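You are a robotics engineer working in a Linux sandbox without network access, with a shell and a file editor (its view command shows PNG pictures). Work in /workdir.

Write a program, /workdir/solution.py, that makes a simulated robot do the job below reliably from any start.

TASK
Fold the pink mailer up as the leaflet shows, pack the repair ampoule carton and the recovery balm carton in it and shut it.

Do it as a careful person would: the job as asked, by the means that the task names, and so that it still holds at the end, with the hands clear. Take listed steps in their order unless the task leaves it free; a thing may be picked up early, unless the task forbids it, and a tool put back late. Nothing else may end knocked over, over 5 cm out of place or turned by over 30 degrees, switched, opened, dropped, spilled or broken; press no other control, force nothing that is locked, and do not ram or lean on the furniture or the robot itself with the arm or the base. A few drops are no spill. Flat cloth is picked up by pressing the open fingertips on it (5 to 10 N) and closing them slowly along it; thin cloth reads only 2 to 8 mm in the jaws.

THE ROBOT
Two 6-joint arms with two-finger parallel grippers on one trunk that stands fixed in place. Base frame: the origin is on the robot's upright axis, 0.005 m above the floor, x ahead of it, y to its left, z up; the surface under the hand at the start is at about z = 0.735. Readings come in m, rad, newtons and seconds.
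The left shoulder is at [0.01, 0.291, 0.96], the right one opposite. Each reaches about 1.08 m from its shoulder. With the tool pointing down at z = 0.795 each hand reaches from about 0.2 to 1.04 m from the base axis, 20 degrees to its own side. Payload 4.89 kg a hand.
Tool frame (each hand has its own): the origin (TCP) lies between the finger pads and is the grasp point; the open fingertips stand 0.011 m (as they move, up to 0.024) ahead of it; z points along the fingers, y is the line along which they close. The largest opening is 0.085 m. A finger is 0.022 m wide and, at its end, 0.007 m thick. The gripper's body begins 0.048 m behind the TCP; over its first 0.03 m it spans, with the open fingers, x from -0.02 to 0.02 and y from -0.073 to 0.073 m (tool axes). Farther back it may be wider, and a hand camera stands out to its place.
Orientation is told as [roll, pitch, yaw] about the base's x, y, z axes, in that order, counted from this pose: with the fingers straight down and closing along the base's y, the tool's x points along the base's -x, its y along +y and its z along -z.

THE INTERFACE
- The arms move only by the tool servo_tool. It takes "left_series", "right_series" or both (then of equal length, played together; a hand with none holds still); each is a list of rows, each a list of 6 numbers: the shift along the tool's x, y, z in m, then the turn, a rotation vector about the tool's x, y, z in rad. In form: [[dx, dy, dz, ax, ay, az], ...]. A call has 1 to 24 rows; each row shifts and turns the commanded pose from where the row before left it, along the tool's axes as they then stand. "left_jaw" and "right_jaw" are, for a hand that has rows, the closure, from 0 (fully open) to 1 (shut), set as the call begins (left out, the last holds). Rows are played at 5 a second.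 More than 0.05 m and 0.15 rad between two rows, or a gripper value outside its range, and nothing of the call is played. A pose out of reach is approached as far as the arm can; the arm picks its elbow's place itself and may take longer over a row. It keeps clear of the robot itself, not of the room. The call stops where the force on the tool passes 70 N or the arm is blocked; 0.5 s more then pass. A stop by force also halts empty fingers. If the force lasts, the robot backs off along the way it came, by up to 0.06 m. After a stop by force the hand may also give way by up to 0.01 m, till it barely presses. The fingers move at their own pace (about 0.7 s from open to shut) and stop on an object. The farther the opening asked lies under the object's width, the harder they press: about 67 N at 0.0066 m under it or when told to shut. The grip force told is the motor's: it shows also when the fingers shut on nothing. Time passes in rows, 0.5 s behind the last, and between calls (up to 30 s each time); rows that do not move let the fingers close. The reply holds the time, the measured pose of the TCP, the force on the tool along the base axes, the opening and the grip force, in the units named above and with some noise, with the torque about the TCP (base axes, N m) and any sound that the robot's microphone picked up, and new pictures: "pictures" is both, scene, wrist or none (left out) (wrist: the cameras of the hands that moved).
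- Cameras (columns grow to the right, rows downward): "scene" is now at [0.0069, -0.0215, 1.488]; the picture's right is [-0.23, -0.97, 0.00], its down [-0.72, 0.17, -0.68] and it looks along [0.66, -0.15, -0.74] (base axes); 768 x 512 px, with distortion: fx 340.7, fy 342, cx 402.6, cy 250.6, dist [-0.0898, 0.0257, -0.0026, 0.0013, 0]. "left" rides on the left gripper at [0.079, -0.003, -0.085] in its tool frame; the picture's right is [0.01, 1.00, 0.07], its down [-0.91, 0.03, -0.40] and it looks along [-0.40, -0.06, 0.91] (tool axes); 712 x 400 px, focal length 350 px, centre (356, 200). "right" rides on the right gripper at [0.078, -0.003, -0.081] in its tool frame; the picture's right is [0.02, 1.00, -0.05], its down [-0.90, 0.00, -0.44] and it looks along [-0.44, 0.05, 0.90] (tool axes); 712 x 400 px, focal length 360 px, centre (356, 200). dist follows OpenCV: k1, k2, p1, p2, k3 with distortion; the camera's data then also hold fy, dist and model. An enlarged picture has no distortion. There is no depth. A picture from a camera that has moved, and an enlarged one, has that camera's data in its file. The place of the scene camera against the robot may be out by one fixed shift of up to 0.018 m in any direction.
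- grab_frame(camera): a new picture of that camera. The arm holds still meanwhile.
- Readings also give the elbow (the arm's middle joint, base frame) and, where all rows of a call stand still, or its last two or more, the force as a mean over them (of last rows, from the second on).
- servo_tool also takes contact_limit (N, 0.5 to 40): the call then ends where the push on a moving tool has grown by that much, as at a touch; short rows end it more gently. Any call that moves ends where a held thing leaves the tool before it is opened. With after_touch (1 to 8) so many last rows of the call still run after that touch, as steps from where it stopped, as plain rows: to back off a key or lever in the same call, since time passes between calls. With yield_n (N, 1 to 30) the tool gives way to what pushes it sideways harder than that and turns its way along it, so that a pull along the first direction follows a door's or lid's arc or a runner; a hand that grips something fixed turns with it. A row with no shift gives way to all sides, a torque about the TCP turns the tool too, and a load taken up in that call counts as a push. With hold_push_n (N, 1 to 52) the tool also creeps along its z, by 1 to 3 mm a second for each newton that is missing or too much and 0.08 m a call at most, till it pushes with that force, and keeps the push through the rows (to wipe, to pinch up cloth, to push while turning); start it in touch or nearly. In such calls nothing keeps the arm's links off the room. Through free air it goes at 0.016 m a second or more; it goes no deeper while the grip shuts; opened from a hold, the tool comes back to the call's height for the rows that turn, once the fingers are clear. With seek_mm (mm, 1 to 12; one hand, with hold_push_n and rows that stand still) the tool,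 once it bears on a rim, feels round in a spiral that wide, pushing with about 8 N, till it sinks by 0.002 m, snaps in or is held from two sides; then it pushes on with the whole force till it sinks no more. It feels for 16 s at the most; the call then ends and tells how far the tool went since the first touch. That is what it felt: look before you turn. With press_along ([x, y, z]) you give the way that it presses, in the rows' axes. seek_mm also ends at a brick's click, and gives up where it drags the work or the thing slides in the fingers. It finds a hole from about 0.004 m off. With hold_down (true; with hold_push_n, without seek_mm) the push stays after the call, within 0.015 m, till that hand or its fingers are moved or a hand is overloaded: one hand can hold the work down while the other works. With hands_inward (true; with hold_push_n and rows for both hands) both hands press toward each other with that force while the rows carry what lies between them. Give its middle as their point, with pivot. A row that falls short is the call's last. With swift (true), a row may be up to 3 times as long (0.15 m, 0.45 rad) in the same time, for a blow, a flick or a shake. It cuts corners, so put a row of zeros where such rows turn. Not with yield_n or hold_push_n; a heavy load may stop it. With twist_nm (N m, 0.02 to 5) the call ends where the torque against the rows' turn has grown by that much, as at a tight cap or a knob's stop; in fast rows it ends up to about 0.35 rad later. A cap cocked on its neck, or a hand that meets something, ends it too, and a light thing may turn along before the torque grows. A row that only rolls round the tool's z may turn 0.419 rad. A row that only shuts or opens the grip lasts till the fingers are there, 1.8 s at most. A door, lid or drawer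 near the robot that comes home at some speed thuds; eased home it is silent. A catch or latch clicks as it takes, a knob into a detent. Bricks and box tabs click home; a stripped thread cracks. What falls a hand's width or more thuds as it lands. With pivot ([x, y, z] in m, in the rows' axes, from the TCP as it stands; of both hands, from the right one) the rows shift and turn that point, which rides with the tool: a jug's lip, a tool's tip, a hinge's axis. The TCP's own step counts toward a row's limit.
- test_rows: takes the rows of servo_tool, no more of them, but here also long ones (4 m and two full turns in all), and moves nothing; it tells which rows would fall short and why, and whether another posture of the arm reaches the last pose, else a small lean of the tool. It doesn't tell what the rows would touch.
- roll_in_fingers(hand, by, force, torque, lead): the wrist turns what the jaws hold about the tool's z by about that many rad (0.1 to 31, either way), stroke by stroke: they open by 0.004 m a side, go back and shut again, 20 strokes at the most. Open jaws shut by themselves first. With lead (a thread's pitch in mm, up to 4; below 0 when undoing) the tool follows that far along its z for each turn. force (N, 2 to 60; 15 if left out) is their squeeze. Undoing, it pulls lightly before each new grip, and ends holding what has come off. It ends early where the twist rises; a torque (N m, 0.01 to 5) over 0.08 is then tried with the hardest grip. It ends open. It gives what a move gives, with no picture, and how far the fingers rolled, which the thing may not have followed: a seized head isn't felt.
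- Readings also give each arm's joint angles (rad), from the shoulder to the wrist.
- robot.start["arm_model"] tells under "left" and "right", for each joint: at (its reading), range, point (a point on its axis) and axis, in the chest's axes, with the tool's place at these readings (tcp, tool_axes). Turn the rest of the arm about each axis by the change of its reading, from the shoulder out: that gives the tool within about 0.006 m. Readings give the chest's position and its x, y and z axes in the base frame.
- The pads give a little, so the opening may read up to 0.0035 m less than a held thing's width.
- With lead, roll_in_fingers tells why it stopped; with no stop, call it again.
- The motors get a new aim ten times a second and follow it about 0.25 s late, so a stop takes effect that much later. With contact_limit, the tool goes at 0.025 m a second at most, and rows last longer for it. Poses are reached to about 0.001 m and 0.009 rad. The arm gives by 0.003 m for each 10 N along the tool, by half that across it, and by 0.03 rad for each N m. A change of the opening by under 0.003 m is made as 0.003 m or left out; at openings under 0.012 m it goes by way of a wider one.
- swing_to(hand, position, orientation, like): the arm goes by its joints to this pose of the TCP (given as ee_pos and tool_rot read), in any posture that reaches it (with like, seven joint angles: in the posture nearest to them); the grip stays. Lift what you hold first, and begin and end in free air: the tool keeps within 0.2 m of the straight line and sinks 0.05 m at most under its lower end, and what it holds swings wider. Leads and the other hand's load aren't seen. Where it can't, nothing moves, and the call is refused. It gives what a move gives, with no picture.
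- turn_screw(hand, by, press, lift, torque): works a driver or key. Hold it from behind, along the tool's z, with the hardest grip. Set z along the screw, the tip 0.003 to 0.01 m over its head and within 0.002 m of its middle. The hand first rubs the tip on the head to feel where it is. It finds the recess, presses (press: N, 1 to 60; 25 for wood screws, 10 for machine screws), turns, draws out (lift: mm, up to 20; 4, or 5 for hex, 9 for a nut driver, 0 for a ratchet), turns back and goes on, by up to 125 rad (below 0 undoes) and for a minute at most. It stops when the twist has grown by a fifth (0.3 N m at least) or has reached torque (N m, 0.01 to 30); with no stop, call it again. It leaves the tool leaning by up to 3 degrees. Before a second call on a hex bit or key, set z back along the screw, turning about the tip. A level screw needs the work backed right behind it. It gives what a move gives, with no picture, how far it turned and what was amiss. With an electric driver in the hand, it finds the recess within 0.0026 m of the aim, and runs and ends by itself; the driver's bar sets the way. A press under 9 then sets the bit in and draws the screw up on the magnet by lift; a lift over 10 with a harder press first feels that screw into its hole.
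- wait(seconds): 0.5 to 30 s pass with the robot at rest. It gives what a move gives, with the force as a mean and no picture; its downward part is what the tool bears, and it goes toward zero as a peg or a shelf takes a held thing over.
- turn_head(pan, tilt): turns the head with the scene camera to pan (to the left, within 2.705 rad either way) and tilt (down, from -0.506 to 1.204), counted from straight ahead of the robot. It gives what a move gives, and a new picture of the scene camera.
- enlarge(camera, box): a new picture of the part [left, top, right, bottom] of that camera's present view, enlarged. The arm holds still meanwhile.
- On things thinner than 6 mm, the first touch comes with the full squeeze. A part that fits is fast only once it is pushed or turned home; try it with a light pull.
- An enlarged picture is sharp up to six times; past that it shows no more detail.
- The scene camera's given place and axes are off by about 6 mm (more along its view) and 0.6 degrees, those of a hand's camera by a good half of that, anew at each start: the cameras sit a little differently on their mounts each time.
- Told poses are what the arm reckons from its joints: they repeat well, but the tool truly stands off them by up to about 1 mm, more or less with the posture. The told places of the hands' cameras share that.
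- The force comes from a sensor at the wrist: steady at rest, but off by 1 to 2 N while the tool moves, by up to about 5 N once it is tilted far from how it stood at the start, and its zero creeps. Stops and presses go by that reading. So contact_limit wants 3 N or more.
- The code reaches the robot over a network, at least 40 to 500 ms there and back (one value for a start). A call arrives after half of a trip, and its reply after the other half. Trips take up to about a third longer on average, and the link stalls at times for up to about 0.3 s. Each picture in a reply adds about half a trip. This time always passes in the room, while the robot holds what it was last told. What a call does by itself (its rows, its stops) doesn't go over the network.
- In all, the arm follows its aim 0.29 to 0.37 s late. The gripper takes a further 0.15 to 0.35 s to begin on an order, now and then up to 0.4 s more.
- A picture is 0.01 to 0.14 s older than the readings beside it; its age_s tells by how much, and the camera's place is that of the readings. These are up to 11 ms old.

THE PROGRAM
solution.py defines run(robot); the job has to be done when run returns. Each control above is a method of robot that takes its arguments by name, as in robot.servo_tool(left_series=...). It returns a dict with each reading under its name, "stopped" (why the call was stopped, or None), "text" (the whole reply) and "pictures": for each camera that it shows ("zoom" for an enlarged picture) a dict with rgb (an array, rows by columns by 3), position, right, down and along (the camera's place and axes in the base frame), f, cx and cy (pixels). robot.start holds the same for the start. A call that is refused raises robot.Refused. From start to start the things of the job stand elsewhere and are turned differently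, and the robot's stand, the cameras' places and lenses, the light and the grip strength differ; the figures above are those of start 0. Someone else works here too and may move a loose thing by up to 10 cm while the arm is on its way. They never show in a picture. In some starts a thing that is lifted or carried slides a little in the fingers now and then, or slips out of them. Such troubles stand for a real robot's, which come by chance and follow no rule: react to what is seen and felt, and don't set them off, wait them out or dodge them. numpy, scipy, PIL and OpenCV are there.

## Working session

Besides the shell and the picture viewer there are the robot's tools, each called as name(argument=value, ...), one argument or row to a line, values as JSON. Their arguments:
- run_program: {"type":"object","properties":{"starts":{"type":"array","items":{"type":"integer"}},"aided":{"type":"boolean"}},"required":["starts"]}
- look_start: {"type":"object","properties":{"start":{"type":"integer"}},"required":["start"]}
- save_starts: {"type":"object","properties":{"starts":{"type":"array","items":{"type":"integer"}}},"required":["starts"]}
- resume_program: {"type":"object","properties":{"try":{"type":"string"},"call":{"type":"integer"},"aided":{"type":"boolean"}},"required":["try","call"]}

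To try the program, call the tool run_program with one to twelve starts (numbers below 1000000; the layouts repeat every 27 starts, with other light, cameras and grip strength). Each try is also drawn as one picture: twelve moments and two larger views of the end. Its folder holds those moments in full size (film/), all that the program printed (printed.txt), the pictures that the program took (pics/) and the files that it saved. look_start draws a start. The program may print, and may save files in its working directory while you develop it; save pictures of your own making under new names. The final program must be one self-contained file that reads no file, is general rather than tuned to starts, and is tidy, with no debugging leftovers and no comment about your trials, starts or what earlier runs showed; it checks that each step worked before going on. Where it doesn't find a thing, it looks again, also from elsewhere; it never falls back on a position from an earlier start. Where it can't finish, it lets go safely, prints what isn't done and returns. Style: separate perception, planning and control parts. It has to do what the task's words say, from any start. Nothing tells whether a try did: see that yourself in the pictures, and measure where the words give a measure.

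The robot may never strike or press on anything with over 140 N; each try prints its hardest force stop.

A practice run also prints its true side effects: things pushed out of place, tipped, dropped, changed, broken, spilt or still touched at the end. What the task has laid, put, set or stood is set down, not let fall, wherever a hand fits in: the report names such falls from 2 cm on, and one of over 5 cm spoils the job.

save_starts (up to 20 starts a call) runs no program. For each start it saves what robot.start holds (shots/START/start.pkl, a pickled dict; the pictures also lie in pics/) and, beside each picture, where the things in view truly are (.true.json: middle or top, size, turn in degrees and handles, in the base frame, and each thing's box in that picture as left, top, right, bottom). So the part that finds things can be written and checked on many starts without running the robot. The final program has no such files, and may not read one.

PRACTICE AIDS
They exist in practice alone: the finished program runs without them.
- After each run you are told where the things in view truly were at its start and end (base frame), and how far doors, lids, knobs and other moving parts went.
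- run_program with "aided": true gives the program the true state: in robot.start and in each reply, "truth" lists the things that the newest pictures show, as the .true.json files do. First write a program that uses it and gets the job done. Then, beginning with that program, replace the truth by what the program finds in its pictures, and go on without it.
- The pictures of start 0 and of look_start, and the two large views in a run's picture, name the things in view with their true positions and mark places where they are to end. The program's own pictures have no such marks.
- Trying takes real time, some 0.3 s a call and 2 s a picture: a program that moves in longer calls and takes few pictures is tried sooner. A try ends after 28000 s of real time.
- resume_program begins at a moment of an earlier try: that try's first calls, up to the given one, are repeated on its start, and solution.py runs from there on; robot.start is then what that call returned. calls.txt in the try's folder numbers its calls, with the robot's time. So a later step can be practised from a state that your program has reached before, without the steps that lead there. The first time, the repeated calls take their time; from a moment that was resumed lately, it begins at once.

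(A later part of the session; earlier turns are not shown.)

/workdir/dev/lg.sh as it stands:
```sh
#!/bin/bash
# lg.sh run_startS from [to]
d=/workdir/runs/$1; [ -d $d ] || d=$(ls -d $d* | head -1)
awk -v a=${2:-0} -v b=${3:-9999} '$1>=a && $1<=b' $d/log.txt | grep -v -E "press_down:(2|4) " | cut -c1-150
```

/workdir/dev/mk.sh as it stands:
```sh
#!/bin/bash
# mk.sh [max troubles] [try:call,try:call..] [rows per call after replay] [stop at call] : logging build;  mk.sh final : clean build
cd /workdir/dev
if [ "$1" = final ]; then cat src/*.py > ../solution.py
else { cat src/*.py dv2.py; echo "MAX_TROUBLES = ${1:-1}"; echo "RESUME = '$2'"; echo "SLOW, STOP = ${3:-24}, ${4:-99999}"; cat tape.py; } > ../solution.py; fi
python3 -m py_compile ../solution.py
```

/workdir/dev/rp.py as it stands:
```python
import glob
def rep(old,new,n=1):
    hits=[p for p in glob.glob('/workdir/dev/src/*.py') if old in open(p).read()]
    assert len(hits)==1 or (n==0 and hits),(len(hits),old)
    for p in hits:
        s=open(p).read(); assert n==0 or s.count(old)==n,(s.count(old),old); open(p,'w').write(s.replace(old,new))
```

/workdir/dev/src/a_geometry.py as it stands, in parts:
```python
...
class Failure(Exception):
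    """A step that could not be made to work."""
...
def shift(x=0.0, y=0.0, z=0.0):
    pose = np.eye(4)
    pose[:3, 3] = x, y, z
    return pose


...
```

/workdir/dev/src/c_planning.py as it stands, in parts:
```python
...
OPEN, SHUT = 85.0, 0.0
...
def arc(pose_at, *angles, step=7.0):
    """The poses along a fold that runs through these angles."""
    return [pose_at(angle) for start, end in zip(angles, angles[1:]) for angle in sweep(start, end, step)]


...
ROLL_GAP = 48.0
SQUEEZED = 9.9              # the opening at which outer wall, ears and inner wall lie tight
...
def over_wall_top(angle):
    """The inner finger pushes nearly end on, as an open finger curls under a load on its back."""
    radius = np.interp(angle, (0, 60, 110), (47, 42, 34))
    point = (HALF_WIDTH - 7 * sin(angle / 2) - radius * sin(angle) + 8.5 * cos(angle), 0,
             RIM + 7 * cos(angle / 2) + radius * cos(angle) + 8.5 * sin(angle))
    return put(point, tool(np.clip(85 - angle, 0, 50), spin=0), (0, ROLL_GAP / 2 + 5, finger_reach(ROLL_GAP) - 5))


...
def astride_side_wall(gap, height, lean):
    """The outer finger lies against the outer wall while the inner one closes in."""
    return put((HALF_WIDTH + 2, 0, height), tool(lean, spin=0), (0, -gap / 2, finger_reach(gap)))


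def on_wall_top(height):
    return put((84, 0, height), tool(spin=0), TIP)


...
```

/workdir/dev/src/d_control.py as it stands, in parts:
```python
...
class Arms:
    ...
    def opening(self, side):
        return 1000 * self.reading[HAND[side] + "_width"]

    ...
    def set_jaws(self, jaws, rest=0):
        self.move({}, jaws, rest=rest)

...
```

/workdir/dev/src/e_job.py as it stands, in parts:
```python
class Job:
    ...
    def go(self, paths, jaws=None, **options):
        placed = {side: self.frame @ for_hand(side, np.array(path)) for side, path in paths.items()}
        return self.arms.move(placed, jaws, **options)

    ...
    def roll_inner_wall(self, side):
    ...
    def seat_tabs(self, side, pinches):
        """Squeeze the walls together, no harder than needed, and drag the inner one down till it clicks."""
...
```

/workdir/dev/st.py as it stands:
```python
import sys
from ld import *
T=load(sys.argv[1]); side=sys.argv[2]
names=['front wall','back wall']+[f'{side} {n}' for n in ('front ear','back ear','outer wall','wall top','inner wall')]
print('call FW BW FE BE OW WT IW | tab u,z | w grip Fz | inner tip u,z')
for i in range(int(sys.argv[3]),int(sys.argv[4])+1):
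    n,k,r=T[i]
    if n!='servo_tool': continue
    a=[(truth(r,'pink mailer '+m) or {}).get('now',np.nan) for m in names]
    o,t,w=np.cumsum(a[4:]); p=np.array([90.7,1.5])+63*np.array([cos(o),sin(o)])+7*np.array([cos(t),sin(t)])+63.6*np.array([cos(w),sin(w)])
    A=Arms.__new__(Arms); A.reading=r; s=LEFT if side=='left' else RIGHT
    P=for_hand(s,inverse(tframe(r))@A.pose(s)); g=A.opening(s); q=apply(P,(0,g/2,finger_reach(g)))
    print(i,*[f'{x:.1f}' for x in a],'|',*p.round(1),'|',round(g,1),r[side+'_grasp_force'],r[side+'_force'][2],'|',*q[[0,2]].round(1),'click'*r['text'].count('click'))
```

run_program(
  starts=[7,9,10],
  aided=true,
)

```text
start 7: the program ran to its end; ended at 678 s after 303 calls; force stops 0; side effects: none; picture: runs/061_start7/film.png
truly, at the start (base frame, m): pink mailer middle [0.713, -0.043, 0.735], turned -119.0 degrees; repair ampoule carton middle [0.824, 0.283, 0.743], turned -72.0 degrees; pink mailer inside top [0.716, -0.045, 0.736], turned -119.0 degrees; recovery balm carton middle [0.73, -0.323, 0.743], turned -127.0 degrees; pink mailer right lid wing middle [0.811, -0.216, 0.735], turned to 0.0 degrees (shut 90.0, open 0.0); pink mailer right back ear middle [0.732, -0.181, 0.735], turned to 0.0 degrees (shut 90.0, open 0.0); pink mailer right inner wall middle [0.619, -0.21, 0.735], turned to 0.0 degrees (shut 90.0, open 0.0); pink mailer right wall top middle [0.636, -0.181, 0.735], turned to 0.0 degrees (shut 90.0, open 0.0); pink mailer right outer wall middle [0.653, -0.15, 0.735], turned to -0.0 degrees (shut 90.0, open 0.0); blue plug middle [0.846, -0.531, 0.739], turned 80.0 degrees; yellow plug middle [0.872, -0.517, 0.739], turned 81.0 degrees; red plug middle [0.899, -0.503, 0.739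], turned -82.0 degrees; pink mailer lid middle [0.86, -0.126, 0.735], turned to -0.0 degrees (shut 90.0, open 0.0); green plug middle [0.925, -0.489, 0.739], turned -90.0 degrees; blue plug middle [0.844, -0.557, 0.739], turned 80.0 degrees; pink mailer back wall middle [0.787, -0.085, 0.735], turned to -0.0 degrees (shut 90.0, open 0.0)
truly, at the end (base frame, m): pink mailer middle [0.703, 0.015, 0.735], turned -97.0 degrees; repair ampoule carton middle [0.713, 0.048, 0.746], turned -97.0 degrees; pink mailer inside top [0.706, 0.014, 0.736], turned -97.0 degrees; recovery balm carton middle [0.702, -0.018, 0.746], turned -98.0 degrees; pink mailer right wall top middle [0.692, -0.072, 0.798], turned to 84.2 degrees (shut 90.0, open 0.0); pink mailer left wall top middle [0.713, 0.102, 0.798], turned to 85.0 degrees (shut 90.0, open 0.0); pink mailer right front ear middle [0.661, -0.068, 0.765], turned to 89.5 degrees (shut 90.0, open 0.0); pink mailer left front ear middle [0.683, 0.106, 0.765], turned to 89.5 degrees (shut 90.0, open 0.0); pink mailer right outer wall middle [0.691, -0.075, 0.766], turned to 89.6 degrees (shut 90.0, open 0.0); pink mailer left outer wall middle [0.714, 0.105, 0.766], turned to 89.6 degrees (shut 90.0, open 0.0); pink mailer right inner wall middle [0.692, -0.068, 0.767], turned to 95.1 degrees (shut 90.0, open 0.0); pink mailer left inner wall middle [0.713, 0.098, 0.767], turned to 94.7 degrees (shut 90.0, open 0.0); pink mailer left lid wing middle [0.713, 0.091, 0.772], turned to 95.8 degrees (shut 90.0, open 0.0); pink mailer right lid wing middle [0.694, -0.061, 0.772], turned to 98.9 degrees (shut 90.0, open 0.0); pink mailer right back ear middle [0.721, -0.076, 0.764], turned to 89.5 degrees (shut 90.0, open 0.0); pink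 mailer lid middle [0.703, 0.015, 0.795], turned to 91.5 degrees (shut 90.0, open 0.0)
truly, parts that move: pink mailer right lid wing turns from 90 (shut) to 0 (open) degrees: 0 at the start, -3 to 170.7 on the way, 98.9 at the end; pink mailer right back ear turns from 90 (shut) to 0 (open) degrees: 0 at the start, 0 to 140.8 on the way, 89.5 at the end; pink mailer right inner wall turns from 90 (shut) to 0 (open) degrees: 0 at the start, 0 to 108.7 on the way, 95.1 at the end; pink mailer right wall top turns from 90 (shut) to 0 (open) degrees: 0 at the start, 0 to 98.3 on the way, 84.2 at the end; pink mailer right outer wall turns from 90 (shut) to 0 (open) degrees: -0 at the start, -0.4 to 92 on the way, 89.6 at the end; pink mailer lid turns from 90 (shut) to 0 (open) degrees: -0 at the start, -5.3 to 91.5 on the way, 91.5 at the end; pink mailer back wall turns from 90 (shut) to 0 (open) degrees: -0 at the start, -0.5 to 101.7 on the way, 91.1 at the end; pink mailer left wall top turns from 90 (shut) to 0 (open) degrees: 0 at the start, 0 to 98.5 on the way, 85 at the end
Trouble trying to pack the recovery balm carton: a move stopped in row 8 (right hand): the held thing left the tool; the commanded pose is now the measured one
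at call 208
The mailer is folded, packed and shut.

start 9: the program ran to its end; ended at 667 s after 275 calls; force stops 0; side effects: none; picture: runs/061_start9/film.png
truly, at the start (base frame, m): pink mailer middle [0.78, -0.109, 0.746], turned -114.0 degrees; repair ampoule carton middle [0.922, 0.193, 0.755], turned -93.0 degrees; pink mailer inside top [0.784, -0.111, 0.748], turned -114.0 degrees; recovery balm carton middle [0.737, -0.469, 0.755], turned -88.0 degrees
truly, at the end (base frame, m): pink mailer middle [0.737, -0.039, 0.746], turned -100.0 degrees; repair ampoule carton middle [0.747, -0.007, 0.758], turned -100.0 degrees; pink mailer inside top [0.741, -0.039, 0.748], turned -100.0 degrees; pink mailer left wall top middle [0.753, 0.048, 0.81], turned to 81.7 degrees (shut 90.0, open 0.0); pink mailer right wall top middle [0.721, -0.125, 0.81], turned to 83.4 degrees (shut 90.0, open 0.0); pink mailer left front ear middle [0.723, 0.053, 0.776], turned to 89.5 degrees (shut 90.0, open 0.0); pink mailer left outer wall middle [0.753, 0.051, 0.778], turned to 89.6 degrees (shut 90.0, open 0.0); pink mailer right front ear middle [0.691, -0.119, 0.776], turned to 89.5 degrees (shut 90.0, open 0.0); pink mailer right outer wall middle [0.721, -0.128, 0.778], turned to 89.6 degrees (shut 90.0, open 0.0); pink mailer left inner wall middle [0.752, 0.044, 0.779], turned to 97.5 degrees (shut 90.0, open 0.0); pink mailer left lid wing middle [0.752, 0.037, 0.784], turned to 96.2 degrees (shut 90.0, open 0.0); pink mailer right inner wall middle [0.722, -0.121, 0.779], turned to 95.9 degrees (shut 90.0, open 0.0); pink mailer right lid wing middle [0.724, -0.114, 0.784], turned to 98.0 degrees (shut 90.0, open 0.0); pink mailer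 right back ear middle [0.75, -0.13, 0.776], turned to 89.5 degrees (shut 90.0, open 0.0); pink mailer lid middle [0.737, -0.039, 0.807], turned to 91.4 degrees (shut 90.0, open 0.0); pink mailer front wall middle [0.683, -0.029, 0.777], turned to 89.3 degrees (shut 90.0, open 0.0)
truly, parts that move: pink mailer left wall top turns from 90 (shut) to 0 (open) degrees: 0 at the start, 0 to 98.2 on the way, 81.7 at the end; pink mailer right outer wall turns from 90 (shut) to 0 (open) degrees: -0 at the start, -0.1 to 92 on the way, 89.6 at the end; pink mailer left outer wall turns from 90 (shut) to 0 (open) degrees: -0 at the start, -0 to 93.2 on the way, 89.6 at the end; pink mailer left inner wall turns from 90 (shut) to 0 (open) degrees: 0 at the start, 0 to 109.5 on the way, 97.5 at the end; pink mailer right wall top turns from 90 (shut) to 0 (open) degrees: 0 at the start, 0 to 98.4 on the way, 83.4 at the end; pink mailer right front ear turns from 90 (shut) to 0 (open) degrees: -0 at the start, -0 to 140.5 on the way, 89.5 at the end; pink mailer left front ear turns from 90 (shut) to 0 (open) degrees: -0 at the start, -0 to 144.6 on the way, 89.5 at the end; pink mailer right back ear turns from 90 (shut) to 0 (open) degrees: 0 at the start, 0 to 138.6 on the way, 89.5 at the end
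The mailer is folded, packed and shut.

start 10: the program ran to its end; ended at 367 s after 157 calls; force stops 1, the hardest at 92 N; side effects: none; picture: runs/061_start10/film.png
truly, at the start (base frame, m): pink mailer middle [0.757, -0.015, 0.736], turned -84.0 degrees; repair ampoule carton middle [0.885, 0.3, 0.745], turned -120.0 degrees; pink mailer inside top [0.761, -0.015, 0.738], turned -84.0 degrees; recovery balm carton middle [0.8, -0.387, 0.744], turned -98.0 degrees; pink mailer right front ear middle [0.685, -0.135, 0.736], turned to -0.0 degrees (shut 90.0, open 0.0); pink mailer right inner wall middle [0.778, -0.206, 0.736], turned to 0.0 degrees (shut 90.0, open 0.0); pink mailer right wall top middle [0.774, -0.172, 0.736], turned to 0.0 degrees (shut 90.0, open 0.0); pink mailer right outer wall middle [0.77, -0.137, 0.736], turned to -0.0 degrees (shut 90.0, open 0.0); pink mailer left inner wall middle [0.737, 0.175, 0.736], turned to 0.0 degrees (shut 90.0, open 0.0); pink mailer left front ear middle [0.662, 0.087, 0.736], turned to -0.0 degrees (shut 90.0, open 0.0); pink mailer left wall top middle [0.741, 0.141, 0.736], turned to 0.0 degrees (shut 90.0, open 0.0); pink mailer front wall middle [0.673, -0.024, 0.736], turned to 0.0 degrees (shut 90.0, open 0.0); pink mailer left outer wall middle [0.744, 0.107, 0.736], turned to -0.0 degrees (shut 90.0, open 0.0); pink mailer right back ear middle [0.853, -0.117, 0.736], turned to 0.0 degrees (shut 90.0, open 0.0); pink mailer left back ear middle [0.829, 0.104, 0.736], turned to 0.0 degrees (shut 90.0, open 0.0); pink mailer back wall middle [0.842, -0.006, 0.736], turned to -0.0 degrees (shut 90.0, open 0.0)
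truly, at the end (base frame, m): pink mailer middle [0.682, 0.049, 0.781], turned -120.0 degrees; repair ampoule carton middle [0.885, 0.3, 0.745], turned -120.0 degrees; pink mailer inside top [0.685, 0.047, 0.778], turned -120.0 degrees; recovery balm carton middle [0.8, -0.387, 0.744], turned -98.0 degrees; pink mailer right inner wall middle [0.636, -0.125, 0.814], turned to 1.0 degrees (shut 90.0, open 0.0); pink mailer left front ear middle [0.728, 0.129, 0.847], turned to 76.6 degrees (shut 90.0, open 0.0); pink mailer left wall top middle [0.783, 0.144, 0.809], turned to 56.9 degrees (shut 90.0, open 0.0); pink mailer left outer wall middle [0.755, 0.136, 0.794], turned to 46.3 degrees (shut 90.0, open 0.0); pink mailer right wall top middle [0.635, -0.093, 0.802], turned to 0.9 degrees (shut 90.0, open 0.0); pink mailer left inner wall middle [0.783, 0.112, 0.819], turned to 46.9 degrees (shut 90.0, open 0.0); pink mailer right outer wall middle [0.635, -0.06, 0.791], turned to 34.8 degrees (shut 90.0, open 0.0); pink mailer right front ear middle [0.636, -0.03, 0.847], turned to 82.8 degrees (shut 90.0, open 0.0); pink mailer front wall middle [0.662, 0.06, 0.855], turned to 51.6 degrees (shut 90.0, open 0.0); pink mailer left back ear middle [0.78, 0.097, 0.76], turned to 80.3 degrees (shut 90.0, open 0.0); pink mailer right back ear middle [0.688, -0.062, 0.76], turned to 78.2 degrees (shut 90.0, open 0.0); pink mailer right lid wing middle [0.756, -0.114, 0.737], turned to 0.2 degrees (shut 90.0, open 0.0)
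truly, parts that move: pink mailer right front ear turns from 90 (shut) to 0 (open) degrees: -0 at the start, -0 to 147.7 on the way, 82.8 at the end; pink mailer right inner wall turns from 90 (shut) to 0 (open) degrees: 0 at the start, 0 to 7.6 on the way, 1 at the end; pink mailer right wall top turns from 90 (shut) to 0 (open) degrees: 0 at the start, 0 to 8.7 on the way, 0.9 at the end; pink mailer right outer wall turns from 90 (shut) to 0 (open) degrees: -0 at the start, -0 to 92.7 on the way, 34.8 at the end; pink mailer left inner wall turns from 90 (shut) to 0 (open) degrees: 0 at the start, -0.1 to 80.9 on the way, 46.9 at the end; pink mailer left front ear turns from 90 (shut) to 0 (open) degrees: -0 at the start, -0 to 143.4 on the way, 76.6 at the end; pink mailer left wall top turns from 90 (shut) to 0 (open) degrees: 0 at the start, 0 to 98.6 on the way, 56.9 at the end; pink mailer front wall turns from 90 (shut) to 0 (open) degrees: 0 at the start, -3.2 to 90.2 on the way, 51.6 at the end
Trouble trying to lock the left inner wall: the tabs did not click into the floor
at call 146
Trouble trying to lock the left inner wall: a move stopped in row 5 (left hand): the force on the tool passed its limit at 92 N (the readings are from after the stop); the commanded pose is now the measured one
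at call 153
Trouble trying to lock the left inner wall: the mailer is not to be seen as expected
at call 157
```

```bash
cd /workdir/dev && cp -r src old/src_061; ./lg.sh 061_start10 16 30 | grep -v park;  ./lg.sh 061_start10 105 157 | cut -c1-110; python3 st.py 061_start10 left 114 142
```

```text
16 lide_to_edge:11 l0,-1,0 w0 r0,0,0 w0  @1,0,0 y0.1 
17 lide_to_edge:12 l0,-1,1 w0 r0,-1,0 w0  @1,0,0 y-0.0 
18 lide_to_edge:15 l-1,0,1 w0 r1,-1,0 w0  @-24,-48,0 y-14.7 
19 lide_to_edge:16 l-1,0,0 w0 r0,-1,0 w0  @-24,-48,0 y-14.8 
21 LOOK   @1,0,0 y0.0
22 se_back_wall:7 l2,-1,2 w0 r1,-2,-3 w0  @1,0,0 y0.1 
23 se_back_wall:9 l2,0,4 w0 r2,-1,-2 w0 FW=-3 @1,-6,27 y-0.1 t21 
24 se_back_wall:10 r2,-2,-3 w0  @1,-6,27 y-0.2 t21 
25 se_back_wall:11 l2,0,1 w0  @1,-3,18 y-0.3 t13 
26 se_back_wall:12 l2,-1,2 w0  @1,-3,18 y-0.5 t13 
27 se_back_wall:13 l2,2,7 w0 BW=8 FW=3 L=4 RWg=8 @1,-1,8 y-0.1 t7 
30 press_down:14 l3,1,26 w0 L=9 @1,0,0 y-0.2 
105 e_outer_wall:18 r1,-1,-2 w85 RBE=78 RFE=83 RIW=1 ROW=43 RWT=1 @0,0,0 y-0.0 
106 e_outer_wall:19 l1,-3,3 w3 FW=89 ROW=32 @1,1,1 y-0.3 
107 park:6 r0,-1,0 w85  @1,2,1 y-0.0 
108 LOOK back:52 louter:29 router:33  @1,-1,1 y0.1
109 k_inner_wall:9 r0,-1,0 w26  @1,-1,1 y0.1 
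110 k_inner_wall:10 r2,0,10 w27 BW=86 L=-3 RBE=89 @1,-1,1 y0.2 
111 let_go:3 l2,-2,0 w30 r1,-1,10 w27  @1,-1,0 y0.2 
112 park:6 l1,-1,0 w30 r2,-1,9 w28  @1,-1,0 y0.1 
113 l_inner_wall:9 l1,-2,0 w0 r2,-1,10 w28 LBE=85 LFE=87 LOW=60 @1,0,0 y-0.3 
114 l_inner_wall:10 l2,-2,0 w48 r0,-1,9 w28 LOW=70 @1,0,0 y-0.3 
115 l_inner_wall:12 l-1,0,3 w48 r1,-1,9 w28 LBE=89 LIW=14 LOW=88 LWT=99 @1,0,0 y-0.3 
116 l_inner_wall:12 l1,0,4 w50 r1,-1,9 w28 LFE=89 LIW=57 @1,0,0 y-0.3 
117 seat_tabs:3 l3,-2,8 w32 r1,0,8 w28 LIW=63 @1,0,0 y-0.3 
118 seat_tabs:3 l5,-6,26 w32 r0,0,8 w28  @1,0,0 y-0.3 
119 seat_tabs:3 l10,-8,26 w30 r0,0,7 w28  @1,0,0 y-0.3 
120 seat_tabs:3 l9,-6,23 w20 r0,-1,8 w28  @1,0,0 y-0.3 
121 seat_tabs:3 l11,-4,16 w20 r0,-1,8 w28  @1,0,0 y-0.3 
122 seat_tabs:3 l15,-10,18 w20 r0,-1,7 w28 LIW=66 @1,0,0 y-0.3 
123 seat_tabs:6 l13,-4,17 w20 r0,-1,8 w28 LWT=95 @0,0,0 y-0.3 
124 seat_tabs:6 l12,-5,15 w20 r-1,0,8 w28 LIW=69 @0,-1,0 y-0.3 
125 seat_tabs:10 l9,-11,27 w20 r0,0,7 w28  @-1,-2,0 y-0.3 
126 seat_tabs:10 l9,-14,39 w20 r-1,0,6 w28 LWT=92 @-1,-2,0 y-0.3 
127 seat_tabs:10 l8,-15,51 w20 r0,0,6 w28 LIW=72 @-1,-2,0 y-0.3 
128 seat_tabs:11 l12,-10,30 w19 r0,-1,7 w28  @-1,-2,0 y-0.3 
129 seat_tabs:3 l6,-7,24 w19 r0,-1,7 w28  @-1,-1,0 y-0.3 
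130 seat_tabs:3 l7,-6,16 w19 r0,-1,8 w28  @-1,-1,0 y-0.3 
131 seat_tabs:3 l11,-8,16 w19 r0,-1,7 w28 LIW=76 LWT=89 @-1,-1,0 y-0.3 
132 seat_tabs:6 l10,-4,13 w19 r0,0,7 w28  @-1,-1,0 y-0.3 
133 seat_tabs:6 l10,-4,14 w19 r0,0,8 w28  @-1,-1,0 y-0.3 
134 seat_tabs:10 l10,-5,27 w18 r0,-1,7 w28 LIW=78 @-1,-1,0 y-0.3 
135 seat_tabs:10 l9,-8,40 w18 r0,-1,7 w28  @-1,-1,0 y-0.3 
136 seat_tabs:10 l8,-13,51 w18 r0,-1,6 w28 LWT=86 @-1,-1,0 y-0.3 
137 seat_tabs:11 l11,-6,30 w18 r0,-1,7 w28  @-1,-1,0 y-0.3 
138 k_inner_wall:18 l1,-1,1 w26 r0,-1,8 w27 LWT=82 @-1,-1,0 y-0.3 
139 k_inner_wall:19 l-1,0,0 w26 r0,-1,8 w27 LBE=85 LFE=86 LIW=48 LOW=57 LWT=59 @-2,-1,4 y-0.3 t2 
140 k_inner_wall:20 l-1,0,0 w0 r0,-1,8 w27 LOW=50 @-2,-1,3 y-0.3 t1 
141 k_inner_wall:21 l0,-1,5 w0 r0,-1,8 w27 LIW=54 LWT=64 @-2,-1,0 y-0.3 
142 k_inner_wall:22 l0,-2,6 w0 LIW=62 LWT=58 @-2,-1,0 y-0.3 !STOP row 10 (left hand): the force on the tool ch
143 k_inner_wall:23 l-1,0,0 w0 LIW=48 @-2,-1,0 y-0.3 
144 k_inner_wall:25 r1,-1,0 w26 LBE=81 LFE=81 RBE=78 @-2,-1,0 y-0.3 
145 park:6 l0,-1,0 w0 r1,-1,-1 w26  @-2,-1,0 y-0.3 
146 LOOK back:59 lid:2 tuck:3 louter:47 ltop:50 linner:62  @1,0,0 y0.0
146 TROUBLE the tabs did not click into the floor
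147 withdraw:9 l0,-1,0 w16 r0,-1,0 w42  @1,0,0 y0.0 
148 park:6 l0,-1,0 w16 r0,-1,-1 w42  @1,0,0 y0.0 
149 LOOK back:61 front:57  @1,-1,0 y0.1
150 hold:8 l2,-1,1 w30 BW=63 FW=57 @1,0,0 y0.2 
151 hold:9 l2,-2,2 w30  @1,0,0 y0.2 
152 pinch:1 l2,1,4 w3  @1,-1,0 y0.2 
153 hold:14 l0,3,7 w6 BW=58 FW=64 LFE=78 LIW=51 @1,-6,15 y-1.9 t13 !STOP row 5 (left hand): the force on the t
153 TROUBLE a move stopped in row 5 (left hand): the force on the tool passed its limit at 92 N (the readings 
154 withdraw:9 l1,-1,1 w22 r1,-1,-1 w58 FW=58 LIW=47 LOW=46 @0,-6,18 y-2.1 t19 
155 park:6 l0,-1,0 w22 r0,-1,-1 w58 FW=52 ROW=35 @-31,-43,45 y-21.0 t55 
157 LOOK back:61 front:58  @-31,-43,45 y-21.0 t55
157 TROUBLE the mailer is not to be seen as expected
call FW BW FE BE OW WT IW | tab u,z | w grip Fz | inner tip u,z
114 nan nan 87.8 86.7 70.2 2.8 2.4 | 130.1 129.0 | 48.0 0.1 0.4 | 133.1 110.5 
115 nan nan 89.3 89.2 88.0 98.6 13.6 | 26.3 41.7 | 48.4 0.4 3.4 | 56.5 54.4 
116 nan nan 89.4 89.5 89.0 98.3 56.7 | 57.0 6.4 | 49.9 1.9 4.4 | 55.0 27.5 
117 nan nan 89.4 89.4 89.1 98.2 62.8 | 63.1 3.8 | 31.9 6.5 8.4 | 62.2 27.5 
118 nan nan 89.4 89.4 89.1 98.1 63.0 | 63.2 3.8 | 31.9 15.6 26.2 | 62.4 27.6 
119 nan nan 89.4 89.4 89.1 98.1 63.1 | 63.3 3.7 | 30.4 27.8 25.5 | 63.3 28.7 
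120 nan nan 89.4 89.4 89.1 97.3 64.1 | 63.5 3.8 | 20.4 22.4 23.1 | 72.1 31.2 
121 nan nan 89.4 89.4 89.1 97.2 64.4 | 63.7 3.7 | 20.4 38.6 15.7 | 72.2 31.0 
122 nan nan 89.4 89.4 89.1 96.2 65.6 | 63.9 3.7 | 20.4 39.0 18.4 | 72.5 31.1 
123 nan nan 89.4 89.4 89.1 95.1 67.1 | 64.3 3.7 | 19.9 38.7 17.4 | 72.4 31.1 
124 nan nan 89.4 89.4 89.1 93.9 68.6 | 64.6 3.8 | 19.9 37.8 15.1 | 73.2 31.4 
125 nan nan 89.4 89.4 89.1 93.0 70.0 | 65.1 3.7 | 19.6 36.9 26.7 | 72.8 31.3 
126 nan nan 89.4 89.4 89.0 92.2 71.1 | 65.5 3.8 | 19.6 37.1 39.3 | 72.9 31.2 
127 nan nan 89.4 89.4 89.0 91.5 72.1 | 65.8 3.7 | 19.6 36.2 51.1 | 73.0 30.7 
128 nan nan 89.4 89.4 89.0 90.5 73.3 | 66.0 3.8 | 19.2 35.3 30.2 | 73.3 30.6 
129 nan nan 89.4 89.4 89.0 89.9 74.2 | 66.3 3.8 | 19.2 16.5 24.5 | 73.0 30.7 
130 nan nan 89.4 89.4 89.0 89.8 74.5 | 66.5 3.7 | 19.2 29.3 16.4 | 73.1 30.6 
131 nan nan 89.4 89.4 89.0 89.0 75.5 | 66.7 3.8 | 19.2 29.7 16.0 | 73.2 30.6 
132 nan nan 89.4 89.4 89.0 88.3 76.5 | 67.1 3.7 | 18.7 29.6 13.3 | 73.7 30.6 
133 nan nan 89.4 89.4 89.0 87.6 77.4 | 67.3 3.8 | 18.7 28.7 13.5 | 73.9 30.6 
134 nan nan 89.4 89.4 89.0 87.0 78.4 | 67.7 3.7 | 18.4 28.0 26.7 | 74.2 30.5 
135 nan nan 89.4 89.4 89.0 86.5 79.2 | 68.0 3.7 | 18.4 27.8 39.7 | 74.2 30.4 
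136 nan nan 89.4 89.4 89.0 86.0 80.0 | 68.4 3.7 | 18.4 27.6 50.6 | 74.4 30.3 
137 nan nan 89.4 89.4 89.0 85.2 80.9 | 68.5 3.7 | 18.0 26.8 29.7 | 74.6 30.2 
138 nan nan 89.4 89.3 88.5 81.5 77.2 | 60.8 7.1 | 26.0 0.5 0.9 | 70.1 31.2 
139 nan nan 86.5 84.7 57.0 59.2 47.6 | 60.8 78.4 | 26.0 0.1 0.1 | 70.4 80.1 
140 nan nan 85.7 83.3 49.8 58.3 47.5 | 71.3 82.5 | 0.0 30.8 0.3 | 83.3 81.3 
141 nan nan 85.4 83.1 48.3 64.3 54.3 | 68.0 69.4 | 0.0 31.5 4.6 | 83.2 68.4 
142 nan nan 85.0 86.0 49.9 57.6 61.5 | 66.7 68.5 | 0.0 31.5 5.9 | 82.2 67.8 
```

```bash
cd /workdir/dev && cat > r.py <<'E'
from rp import rep
rep('ROLL_GAP = 48.0','ROLL_GAP = 56.0')
rep('''PINCHES = ((29, 24, 0), (26, 15, 0), (20, 15, 1), (14.2, 20, 2), (11.1, 24, -1), (8, 24, -1))
''','''# Opening, height and lean, such that the inner fingertip hardly slides on the wall that it turns.
PINCHES = ((43, 38, 0), (32, 28, 0), (32, 16, 0), (26, 17, 0), (20, 17, 1), (14.2, 20, 2), (11.1, 24, -1), (8, 24, -1))
''')
rep('''def over_wall_top(angle):''','''def over_wall_top(angle, radius=47.0):''')
rep('''    radius = np.interp(angle, (0, 60, 110), (47, 42, 34))
''','')
rep('''shift(10) @ astride_side_wall(ROLL_GAP, 26, 0)]''','''shift(8) @ astride_side_wall(ROLL_GAP, 48, 0)]''')
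rep('''            path = [shift(50, 0, 100) @ start, shift(45) @ start]
            self.go({side: path}, {side: ROLL_GAP})
''','''            self.go({side: [shift(50, 0, 100) @ start, shift(45) @ start]}, {side: ROLL_GAP})
''')
rep('''    def seat_tabs(self, side, pinches):''','''    def seat_tabs(self, side):''')
rep('''in pinches:
            self.go({side: astride_side_wall(gap, height, lean)}, {side: gap}, step=2, rest=1)''','''in PINCHES:
            self.go({side: astride_side_wall(gap, height, lean)}, {side: gap}, step=4, rest=1)''')
rep('''        self.go({side: astride_side_wall(gap, 16, 0)}, step=6)
''','''        self.go({side: astride_side_wall(gap, 16, 0)}, step=6)
        self.arms.set_jaws({side: 26})
        self.go({side: on_wall_top(95)})
        self.arms.set_jaws({side: SHUT})
        self.go({side: on_wall_top(68)})
        self.go({side: on_wall_top(48)}, step=2, contact_limit=15 if self.arms.clicks >= 2 else 35)
        self.go({side: on_wall_top(110)})
''')
rep('''        self.roll_inner_wall(side)
        for pinches in (PINCHES, PINCHES[3:]):
            if self.arms.clicks < 2:
                self.seat_tabs(side, pinches)
        self.arms.set_jaws({side: 26})
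        self.go({side: on_wall_top(85)})
        self.arms.set_jaws({side: SHUT})
        self.go({side: on_wall_top(68)})
        self.go({side: on_wall_top(48)}, step=2, contact_limit=12 if self.arms.clicks >= 2 else 35)
        self.go({side: on_wall_top(85)})
''','''        for _ in range(3):
            if not self.arms.clicks:
                self.roll_inner_wall(side)
                self.seat_tabs(side)
''')
rep('''        if angle < 89:
            self.go({side: arc(on_front_wall, angle, 90)})
''','''        if angle < 89 and not self.go({side: arc(on_front_wall, angle, 90, step=3)}, contact_limit=35):
            raise Failure("the front wall does not come upright")
''')
E
python3 r.py; grep -h "hold:14\|front_wall:2[0-9]" ../runs/06*/log.txt | cut -c1-60 | tr '\n' '|'; ./mk.sh 0 061_start10:112 24 175
```

```text
68 hold:14 r1,1,-1 w3 BW=59 FW=89 @2,1,1 y-0.3 |69 e_front_wall:20 r1,1,-1 w3  @1,2,1 y-0.8 |58 hold:14 l0,-2,-2 w3 FW=89 @-1,1,-1 y0.3 |59 e_front_wall:20 l-1,-1,0 w3 BW=59 @-1,0,-1 y0.2 |61 hold:14 l-1,-1,6 w3 FW=88 @1,1,0 y-0.2 |62 e_front_wall:20 l-3,-1,5 w3  @1,0,0 y-0.0 |103 hold:14 l-4,1,5 w3 FW=89 @0,0,0 y-0.1 |104 e_front_wall:20 l-6,1,2 w3 BW=59 @0,-2,0 y-0.3 |59 hold:14 l-2,0,1 w3 BW=54 FW=90 @0,0,0 y-0.1 |60 e_front_wall:20 l-3,0,4 w3  @0,0,0 y-0.0 |68 hold:14 l0,-2,1 w3 BW=59 FW=89 @-1,2,1 y0.1 t1 |69 e_front_wall:20 l-1,0,0 w3  @-1,1,1 y0.3 t1 |57 hold:14 l2,-2,1 w3 BW=60 FW=89 @1,1,1 y-0.1 |58 e_front_wall:20 l2,-2,1 w3  @1,1,1 y0.1 |153 hold:14 l0,3,7 w6 BW=58 FW=64 LFE=78 LIW=51 @1,-6,15 y-1|54 hold:14 l-3,0,0 w3 BW=59 FW=89 @0,0,0 y0.1 |55 e_front_wall:20 l-4,1,-1 w3  @0,0,0 y0.3 |57 hold:14 l0,-1,0 w3 BW=58 FW=89 @0,1,1 y-0.2 t1 |58 e_front_wall:20 l0,-1,0 w3  @0,1,1 y0.2 t1 |
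```

resume_program(
  try="061_start10",
  call=112,
  aided=true,
)

```text
start 10: the program ran to its end; ended at 418 s after 63 calls; force stops 0; side effects: care box front is still touched; care box right inner is still touched; picture: runs/062_start10/film.png
truly, at the start (base frame, m): pink mailer middle [0.757, -0.015, 0.736], turned -84.0 degrees; repair ampoule carton middle [0.885, 0.3, 0.745], turned -120.0 degrees; pink mailer inside top [0.761, -0.015, 0.738], turned -84.0 degrees; recovery balm carton middle [0.8, -0.387, 0.744], turned -98.0 degrees; pink mailer right front ear middle [0.685, -0.135, 0.736], turned to -0.0 degrees (shut 90.0, open 0.0); pink mailer right inner wall middle [0.778, -0.206, 0.736], turned to 0.0 degrees (shut 90.0, open 0.0); pink mailer right wall top middle [0.774, -0.172, 0.736], turned to 0.0 degrees (shut 90.0, open 0.0); pink mailer right outer wall middle [0.77, -0.137, 0.736], turned to -0.0 degrees (shut 90.0, open 0.0); pink mailer left inner wall middle [0.737, 0.175, 0.736], turned to 0.0 degrees (shut 90.0, open 0.0); pink mailer left front ear middle [0.662, 0.087, 0.736], turned to -0.0 degrees (shut 90.0, open 0.0); pink mailer left wall top middle [0.741, 0.141, 0.736], turned to 0.0 degrees (shut 90.0, open 0.0); pink mailer front wall middle [0.673, -0.024, 0.736], turned to 0.0 degrees (shut 90.0, open 0.0); pink mailer left outer wall middle [0.744, 0.107, 0.736], turned to -0.0 degrees (shut 90.0, open 0.0); pink mailer right back ear middle [0.853, -0.117, 0.736], turned to 0.0 degrees (shut 90.0, open 0.0); pink mailer left back ear middle [0.829, 0.104, 0.736], turned to 0.0 degrees (shut 90.0, open 0.0); pink mailer back wall middle [0.842, -0.006, 0.736], turned to -0.0 degrees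 (shut 90.0, open 0.0)
truly, at the end (base frame, m): pink mailer middle [0.724, 0.019, 0.736], turned -96.0 degrees; repair ampoule carton middle [0.885, 0.3, 0.745], turned -120.0 degrees; pink mailer inside top [0.728, 0.019, 0.738], turned -96.0 degrees; recovery balm carton middle [0.8, -0.387, 0.744], turned -98.0 degrees; pink mailer right wall top middle [0.714, -0.067, 0.799], turned to 99.2 degrees (shut 90.0, open 0.0); pink mailer right inner wall middle [0.718, -0.035, 0.786], turned to 13.4 degrees (shut 90.0, open 0.0); pink mailer right outer wall middle [0.714, -0.071, 0.768], turned to 90.4 degrees (shut 90.0, open 0.0); pink mailer right back ear middle [0.746, -0.071, 0.768], turned to 90.0 degrees (shut 90.0, open 0.0); pink mailer right front ear middle [0.684, -0.064, 0.767], turned to 90.0 degrees (shut 90.0, open 0.0); pink mailer front wall middle [0.67, 0.025, 0.768], turned to 89.7 degrees (shut 90.0, open 0.0); pink mailer left front ear middle [0.703, 0.11, 0.767], turned to 89.5 degrees (shut 90.0, open 0.0); pink mailer left wall top middle [0.733, 0.107, 0.799], turned to 93.8 degrees (shut 90.0, open 0.0); pink mailer left inner wall middle [0.733, 0.103, 0.768], turned to 85.6 degrees (shut 90.0, open 0.0); pink mailer left outer wall middle [0.733, 0.11, 0.768], turned to 89.6 degrees (shut 90.0, open 0.0); pink mailer right lid wing middle [0.773, -0.089, 0.852], turned to -1.5 degrees (shut 90.0, open 0.0); pink mailer back wall middle [0.779, 0.013, 0.768], turned to 87.3 degrees (shut 90.0, open 0.0)
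truly, parts that move: pink mailer right front ear turns from 90 (shut) to 0 (open) degrees: -0 at the start, -0 to 147.7 on the way, 90 at the end; pink mailer right inner wall turns from 90 (shut) to 0 (open) degrees: 0 at the start, 0 to 13.4 on the way, 13.4 at the end; pink mailer right wall top turns from 90 (shut) to 0 (open) degrees: 0 at the start, 0 to 99.2 on the way, 99.2 at the end; pink mailer right outer wall turns from 90 (shut) to 0 (open) degrees: -0 at the start, -0 to 92.7 on the way, 90.4 at the end; pink mailer left inner wall turns from 90 (shut) to 0 (open) degrees: 0 at the start, -0.1 to 110.2 on the way, 85.6 at the end; pink mailer left front ear turns from 90 (shut) to 0 (open) degrees: -0 at the start, -0 to 143.4 on the way, 89.5 at the end; pink mailer left wall top turns from 90 (shut) to 0 (open) degrees: 0 at the start, 0 to 99.4 on the way, 93.8 at the end; pink mailer front wall turns from 90 (shut) to 0 (open) degrees: 0 at the start, -3.2 to 90.2 on the way, 89.7 at the end
REPLAY DIFFERS at 57 servo_tool servo_tool
```

```bash
cd /workdir/dev && python3 st.py 062_start10 left 114 134; ./lg.sh 062 128 175 | cut -c1-100
```

```text
call FW BW FE BE OW WT IW | tab u,z | w grip Fz | inner tip u,z
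114 nan nan 87.8 86.8 71.1 2.9 2.4 | 128.0 129.6 | 55.9 0.0 0.1 | 132.0 113.8 
115 nan nan 90.0 90.0 90.4 87.4 11.3 | 20.5 54.7 | 55.9 0.1 1.8 | 44.1 60.3 
116 nan nan 90.0 90.0 90.4 99.2 13.8 | 25.0 38.1 | 55.9 0.2 3.2 | 46.4 49.1 
117 nan nan 90.0 90.0 90.4 99.4 29.3 | 34.0 23.2 | 43.2 0.0 3.8 | 51.0 39.1 
118 nan nan 90.0 90.0 90.4 99.3 49.4 | 50.7 8.7 | 32.4 0.4 3.1 | 61.5 28.9 
119 nan 86.7 89.9 89.9 90.3 99.2 56.6 | 57.7 5.2 | 32.4 0.8 2.6 | 61.3 16.0 
120 nan 86.7 89.4 89.4 89.3 98.1 62.6 | 62.8 3.8 | 26.8 1.9 -0.7 | 66.1 15.4 
121 nan 86.6 89.4 89.4 89.1 94.6 67.5 | 64.2 3.8 | 25.2 17.0 0.0 | 67.6 15.4 
122 nan 86.7 89.4 89.4 89.0 82.9 84.3 | 69.7 3.7 | 20.8 21.6 0.5 | 71.0 18.3 
123 nan 86.8 89.4 89.4 89.0 82.2 85.5 | 70.3 3.7 | 20.4 37.5 1.4 | 71.2 20.5 
124 nan 86.9 89.4 89.4 89.0 81.2 87.0 | 70.8 3.7 | 19.6 36.2 2.6 | 71.3 20.5 
125 nan 86.8 89.4 89.4 89.0 80.3 88.4 | 71.4 3.6 | 19.2 34.4 3.3 | 72.5 20.5 
126 nan 86.8 89.4 89.4 89.1 79.3 89.8 | 71.8 3.6 | 18.7 33.2 2.0 | 72.3 20.4 
127 nan 86.8 89.4 89.4 89.1 78.5 91.1 | 72.4 3.6 | 18.4 31.6 4.6 | 73.5 17.9 
128 nan 86.8 89.5 89.4 89.5 76.7 93.3 | 72.9 3.6 | 18.0 30.0 9.1 | 74.2 16.5 
129 nan 86.7 89.5 89.5 90.0 74.7 95.8 | 73.5 3.6 | 17.5 28.4 23.4 | 74.6 16.5 
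130 nan 86.7 89.7 89.7 90.2 73.7 97.2 | 73.9 3.6 | 17.3 27.1 33.4 | 74.8 16.3 
131 nan 86.7 89.8 89.8 90.3 73.1 98.3 | 74.5 3.6 | 16.8 26.1 47.5 | 75.2 16.2 
132 nan 86.7 89.8 89.8 90.3 72.6 99.1 | 74.8 3.6 | 16.8 24.7 59.1 | 75.4 16.1 
133 nan nan 89.5 89.6 90.0 70.5 103.9 | 77.9 3.5 | 14.4 39.0 1.6 | 78.0 16.3 
134 nan 86.4 89.5 89.4 89.5 70.9 103.7 | 78.1 3.6 | 26.0 0.1 0.1 | 72.2 15.7 
128 seat_tabs:10 l1,0,9 w18 r0,-1,7 w28 LIW=93 LWT=77 @-5,0,0 y-0.2 
129 seat_tabs:10 l1,-2,23 w18 r0,-1,7 w28  @-5,0,0 y-0.2 
130 seat_tabs:10 l1,-8,33 w17 r0,-1,7 w28 LIW=97 LWT=74 @-5,0,0 y-0.2 
131 seat_tabs:10 l-1,-11,48 w17 r0,-1,6 w27  @-5,0,0 y-0.2 
132 seat_tabs:10 l-2,-15,59 w17 r1,-1,6 w27  @-5,0,0 y-0.2 
133 seat_tabs:11 l-1,1,2 w14 r2,-1,8 w27 LIW=104 LWT=70 @-4,0,0 y-0.3 
134 seat_tabs:12 l0,0,0 w26 r1,-1,8 w27  @-5,0,0 y-0.2 
135 seat_tabs:13 l-1,0,0 w26 r1,-1,8 w27  @-4,0,0 y-0.3 
136 seat_tabs:14 l-1,0,0 w0 r1,-1,8 w27  @-4,0,0 y-0.3 
137 seat_tabs:15 l-1,-1,3 w0 r1,-1,8 w27  @-4,0,0 y-0.3 
138 seat_tabs:16 l4,-6,30 w0 r1,-1,7 w28  @-4,0,0 y-0.3 
139 seat_tabs:17 l0,0,0 w0 r0,-1,8 w27  @-5,0,1 y-0.3 
140 l_inner_wall:3 l2,-2,1 w56 r1,-1,8 w27  @-5,0,1 y0.2 
141 l_inner_wall:11 l-5,-1,2 w57 r1,-1,7 w27 LIW=61 LWT=58 @-5,0,2 y-0.3 t1 
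142 l_inner_wall:11 l-1,0,1 w56 r1,-1,8 w27 LOW=86 @-5,0,0 y-0.3 
143 seat_tabs:3 l-7,0,10 w45 r0,-1,7 w27 LIW=64 LOW=90 LWT=61 @-5,0,0 y-0.3 
144 seat_tabs:3 l-8,0,11 w33 r1,-1,7 w27 LIW=73 LWT=71 @-5,0,0 y-0.3 
145 seat_tabs:3 l-8,-1,11 w33 r1,-1,8 w27 LIW=76 LWT=76 @-5,0,0 y0.2 
146 seat_tabs:3 l-7,0,7 w26 r1,-1,8 w27 LIW=83 @-5,0,0 y0.2 
147 seat_tabs:3 l-3,-1,3 w20 LIW=89 @-5,0,0 y-0.3 !STOP row 2 (left hand): the held thing left the t
148 seat_tabs:3 l-11,3,6 w21 r1,-2,11 w27  @-5,0,0 y0.2 
149 seat_tabs:3 l-7,2,1 w18 r2,-1,10 w27 LIW=94 @-4,-1,1 y0.7 
150 seat_tabs:3 l-3,2,2 w18 r1,-1,8 w28  @-4,-1,3 y0.7 t2 
151 seat_tabs:3 l-2,-2,2 w17 r0,-1,7 w28  @-5,-1,3 y0.7 t2 
152 seat_tabs:6 l-4,-3,3 w16 r1,-1,7 w28 LIW=99 LWT=72 @-5,-1,3 y0.7 t2 
153 seat_tabs:6 l-6,-3,4 w15 r1,-1,7 w28  @-6,-1,3 y0.7 t2 
154 seat_tabs:10 l-7,2,6 w14 r0,-2,7 w28 LIW=103 @-5,-1,0 y0.7 
155 seat_tabs:10 l-12,-5,20 w10 r1,-1,6 w28 LIW=110 LWT=69 RBE=83 @-5,-2,0 y0.7 
156 seat_tabs:10 l-13,-12,30 w10 r1,-1,6 w28  @-5,-1,0 y0.7 
157 seat_tabs:10 l-14,-15,43 w10  @-5,-1,0 y0.7 
158 seat_tabs:10 l-15,-19,55 w10  @-5,-1,0 y0.7 
159 seat_tabs:11 l-12,-4,10 w10 r2,-1,7 w28  @-5,-1,0 y0.7 
160 seat_tabs:12 l-1,0,1 w26 r1,-1,7 w28 LIW=106 LWT=74 @-5,-1,0 y0.7 
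161 seat_tabs:13 l0,0,0 w26 r1,-1,7 w28  @-5,-1,0 y0.7 
162 seat_tabs:14 l0,0,1 w0 r1,-1,7 w28  @-5,-1,0 y0.7 
163 seat_tabs:15 l-1,0,1 w0 r1,-2,8 w28  @-5,-1,0 y0.7 
164 seat_tabs:16 l3,-8,24 w0 r1,-1,6 w28 LIW=85 LWT=95 @-5,-1,0 y0.7 !heard: click, click
165 seat_tabs:17 l0,0,0 w0 RBE=80 @-15,-2,13 y0.7 t8 
166 k_inner_wall:19 r1,0,-1 w26  @-15,-3,0 y2.7 
167 park:6 l0,-1,1 w0 r0,-1,-1 w26  @-15,-3,0 y2.7 
168 LOOK back:89 rwing:-4 tuck:3 lfrontear:89 lbackear:89 louter:88 ltop:89 linner:89  @1,0,0 y0.2
169 hold:8 l1,-2,1 w30  @1,0,0 y0.4 
170 hold:9 l1,-2,1 w30  @1,0,0 y0.5 
171 pinch:1 l1,-2,1 w3  @1,0,0 y0.1 
172 l_inner_wall:8 r1,-1,-2 w0 RBE=86 RFE=87 ROW=62 @2,1,0 y-0.1 
173 l_inner_wall:9 r1,-2,-2 w56 ROW=73 @2,0,0 y-0.4 
174 l_inner_wall:11 r1,0,1 w56 RBE=90 RFE=90 RIW=11 ROW=90 RWT=88 @2,0,0 y0.2 
175 l_inner_wall:11 r1,-1,3 w56 RWT=99 @2,0,0 y0.2 
```

```bash
cd /workdir/dev && cat > r.py <<'E'
from rp import rep
rep('''        for tighter in (4.9, SHUT):
            if self.arms.opening(side) > SQUEEZED and not self.arms.clicks:
                self.arms.set_jaws({side: tighter}, rest=2)
''','''        for tighter in (4.9, *[SHUT] * 8):
            gap = self.arms.opening(side)
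            if gap < SQUEEZED or self.arms.clicks:
                break
            self.go({side: rocking(gap)}, {side: tighter})
''')
rep('''def on_wall_top(''','''def rocking(gap):
    """Leaning out, the inner finger takes the load off tabs that stick on the floor."""
    return arc(partial(astride_side_wall, gap, 20), 0, np.clip(1.5 * gap - 13, 3, 8), 0, step=1.5)


def on_wall_top(''')
E
python3 r.py; ./mk.sh 0 062_start10:124 24 175
```

```text
(no output)
```

resume_program(
  try="062_start10",
  call=124,
  aided=true,
)

```text
start 10: the program ran to its end; ended at 426 s after 51 calls; force stops 0; side effects: none; picture: runs/063_start10/film.png
truly, at the start (base frame, m): pink mailer middle [0.757, -0.015, 0.736], turned -84.0 degrees; repair ampoule carton middle [0.885, 0.3, 0.745], turned -120.0 degrees; pink mailer inside top [0.761, -0.015, 0.738], turned -84.0 degrees; recovery balm carton middle [0.8, -0.387, 0.744], turned -98.0 degrees; pink mailer right front ear middle [0.685, -0.135, 0.736], turned to -0.0 degrees (shut 90.0, open 0.0); pink mailer right inner wall middle [0.778, -0.206, 0.736], turned to 0.0 degrees (shut 90.0, open 0.0); pink mailer right wall top middle [0.774, -0.172, 0.736], turned to 0.0 degrees (shut 90.0, open 0.0); pink mailer right outer wall middle [0.77, -0.137, 0.736], turned to -0.0 degrees (shut 90.0, open 0.0); pink mailer left inner wall middle [0.737, 0.175, 0.736], turned to 0.0 degrees (shut 90.0, open 0.0); pink mailer left front ear middle [0.662, 0.087, 0.736], turned to -0.0 degrees (shut 90.0, open 0.0); pink mailer left wall top middle [0.741, 0.141, 0.736], turned to 0.0 degrees (shut 90.0, open 0.0); pink mailer front wall middle [0.673, -0.024, 0.736], turned to 0.0 degrees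 (shut 90.0, open 0.0); pink mailer left outer wall middle [0.744, 0.107, 0.736], turned to -0.0 degrees (shut 90.0, open 0.0); pink mailer right back ear middle [0.853, -0.117, 0.736], turned to 0.0 degrees (shut 90.0, open 0.0); pink mailer left back ear middle [0.829, 0.104, 0.736], turned to 0.0 degrees (shut 90.0, open 0.0); pink mailer back wall middle [0.842, -0.006, 0.736], turned to -0.0 degrees (shut 90.0, open 0.0)
truly, at the end (base frame, m): pink mailer middle [0.724, 0.004, 0.736], turned -99.0 degrees; repair ampoule carton middle [0.885, 0.3, 0.745], turned -120.0 degrees; pink mailer inside top [0.728, 0.004, 0.738], turned -99.0 degrees; recovery balm carton middle [0.8, -0.387, 0.744], turned -98.0 degrees; pink mailer right lid wing middle [0.765, -0.106, 0.852], turned to -1.4 degrees (shut 90.0, open 0.0); pink mailer right wall top middle [0.71, -0.082, 0.799], turned to 93.0 degrees (shut 90.0, open 0.0); pink mailer lid middle [0.78, -0.004, 0.852], turned to -1.2 degrees (shut 90.0, open 0.0); pink mailer right inner wall middle [0.711, -0.079, 0.768], turned to 86.4 degrees (shut 90.0, open 0.0); pink mailer right outer wall middle [0.71, -0.086, 0.768], turned to 89.6 degrees (shut 90.0, open 0.0); pink mailer right back ear middle [0.741, -0.087, 0.767], turned to 89.5 degrees (shut 90.0, open 0.0); pink mailer right front ear middle [0.681, -0.078, 0.767], turned to 89.5 degrees (shut 90.0, open 0.0); pink mailer tuck flap middle [0.783, -0.005, 0.932], turned to 1.2 degrees (shut 90.0, open 0.0); pink mailer back wall middle [0.778, -0.004, 0.768], turned to 88.9 degrees (shut 90.0, open 0.0); pink mailer front wall middle [0.67, 0.013, 0.768], turned to 89.9 degrees (shut 90.0, open 0.0); pink mailer left wall top middle [0.737, 0.091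, 0.799], turned to 89.9 degrees (shut 90.0, open 0.0); pink mailer left lid wing middle [0.796, 0.097, 0.852], turned to 0.0 degrees (shut 90.0, open 0.0)
truly, parts that move: pink mailer right front ear turns from 90 (shut) to 0 (open) degrees: -0 at the start, -0 to 90 on the way, 89.5 at the end; pink mailer right inner wall turns from 90 (shut) to 0 (open) degrees: 0 at the start, 0 to 109.5 on the way, 86.4 at the end; pink mailer right wall top turns from 90 (shut) to 0 (open) degrees: 0 at the start, 0 to 99.5 on the way, 93 at the end; pink mailer right outer wall turns from 90 (shut) to 0 (open) degrees: -0 at the start, -0 to 90.4 on the way, 89.6 at the end; pink mailer left inner wall turns from 90 (shut) to 0 (open) degrees: 0 at the start, 0 to 108 on the way, 89.5 at the end; pink mailer left front ear turns from 90 (shut) to 0 (open) degrees: -0 at the start, -0 to -0 on the way, -0 at the end; pink mailer left wall top turns from 90 (shut) to 0 (open) degrees: 0 at the start, 0 to 99.4 on the way, 89.9 at the end; pink mailer front wall turns from 90 (shut) to 0 (open) degrees: 0 at the start, 0 to 89.9 on the way, 89.9 at the end
```

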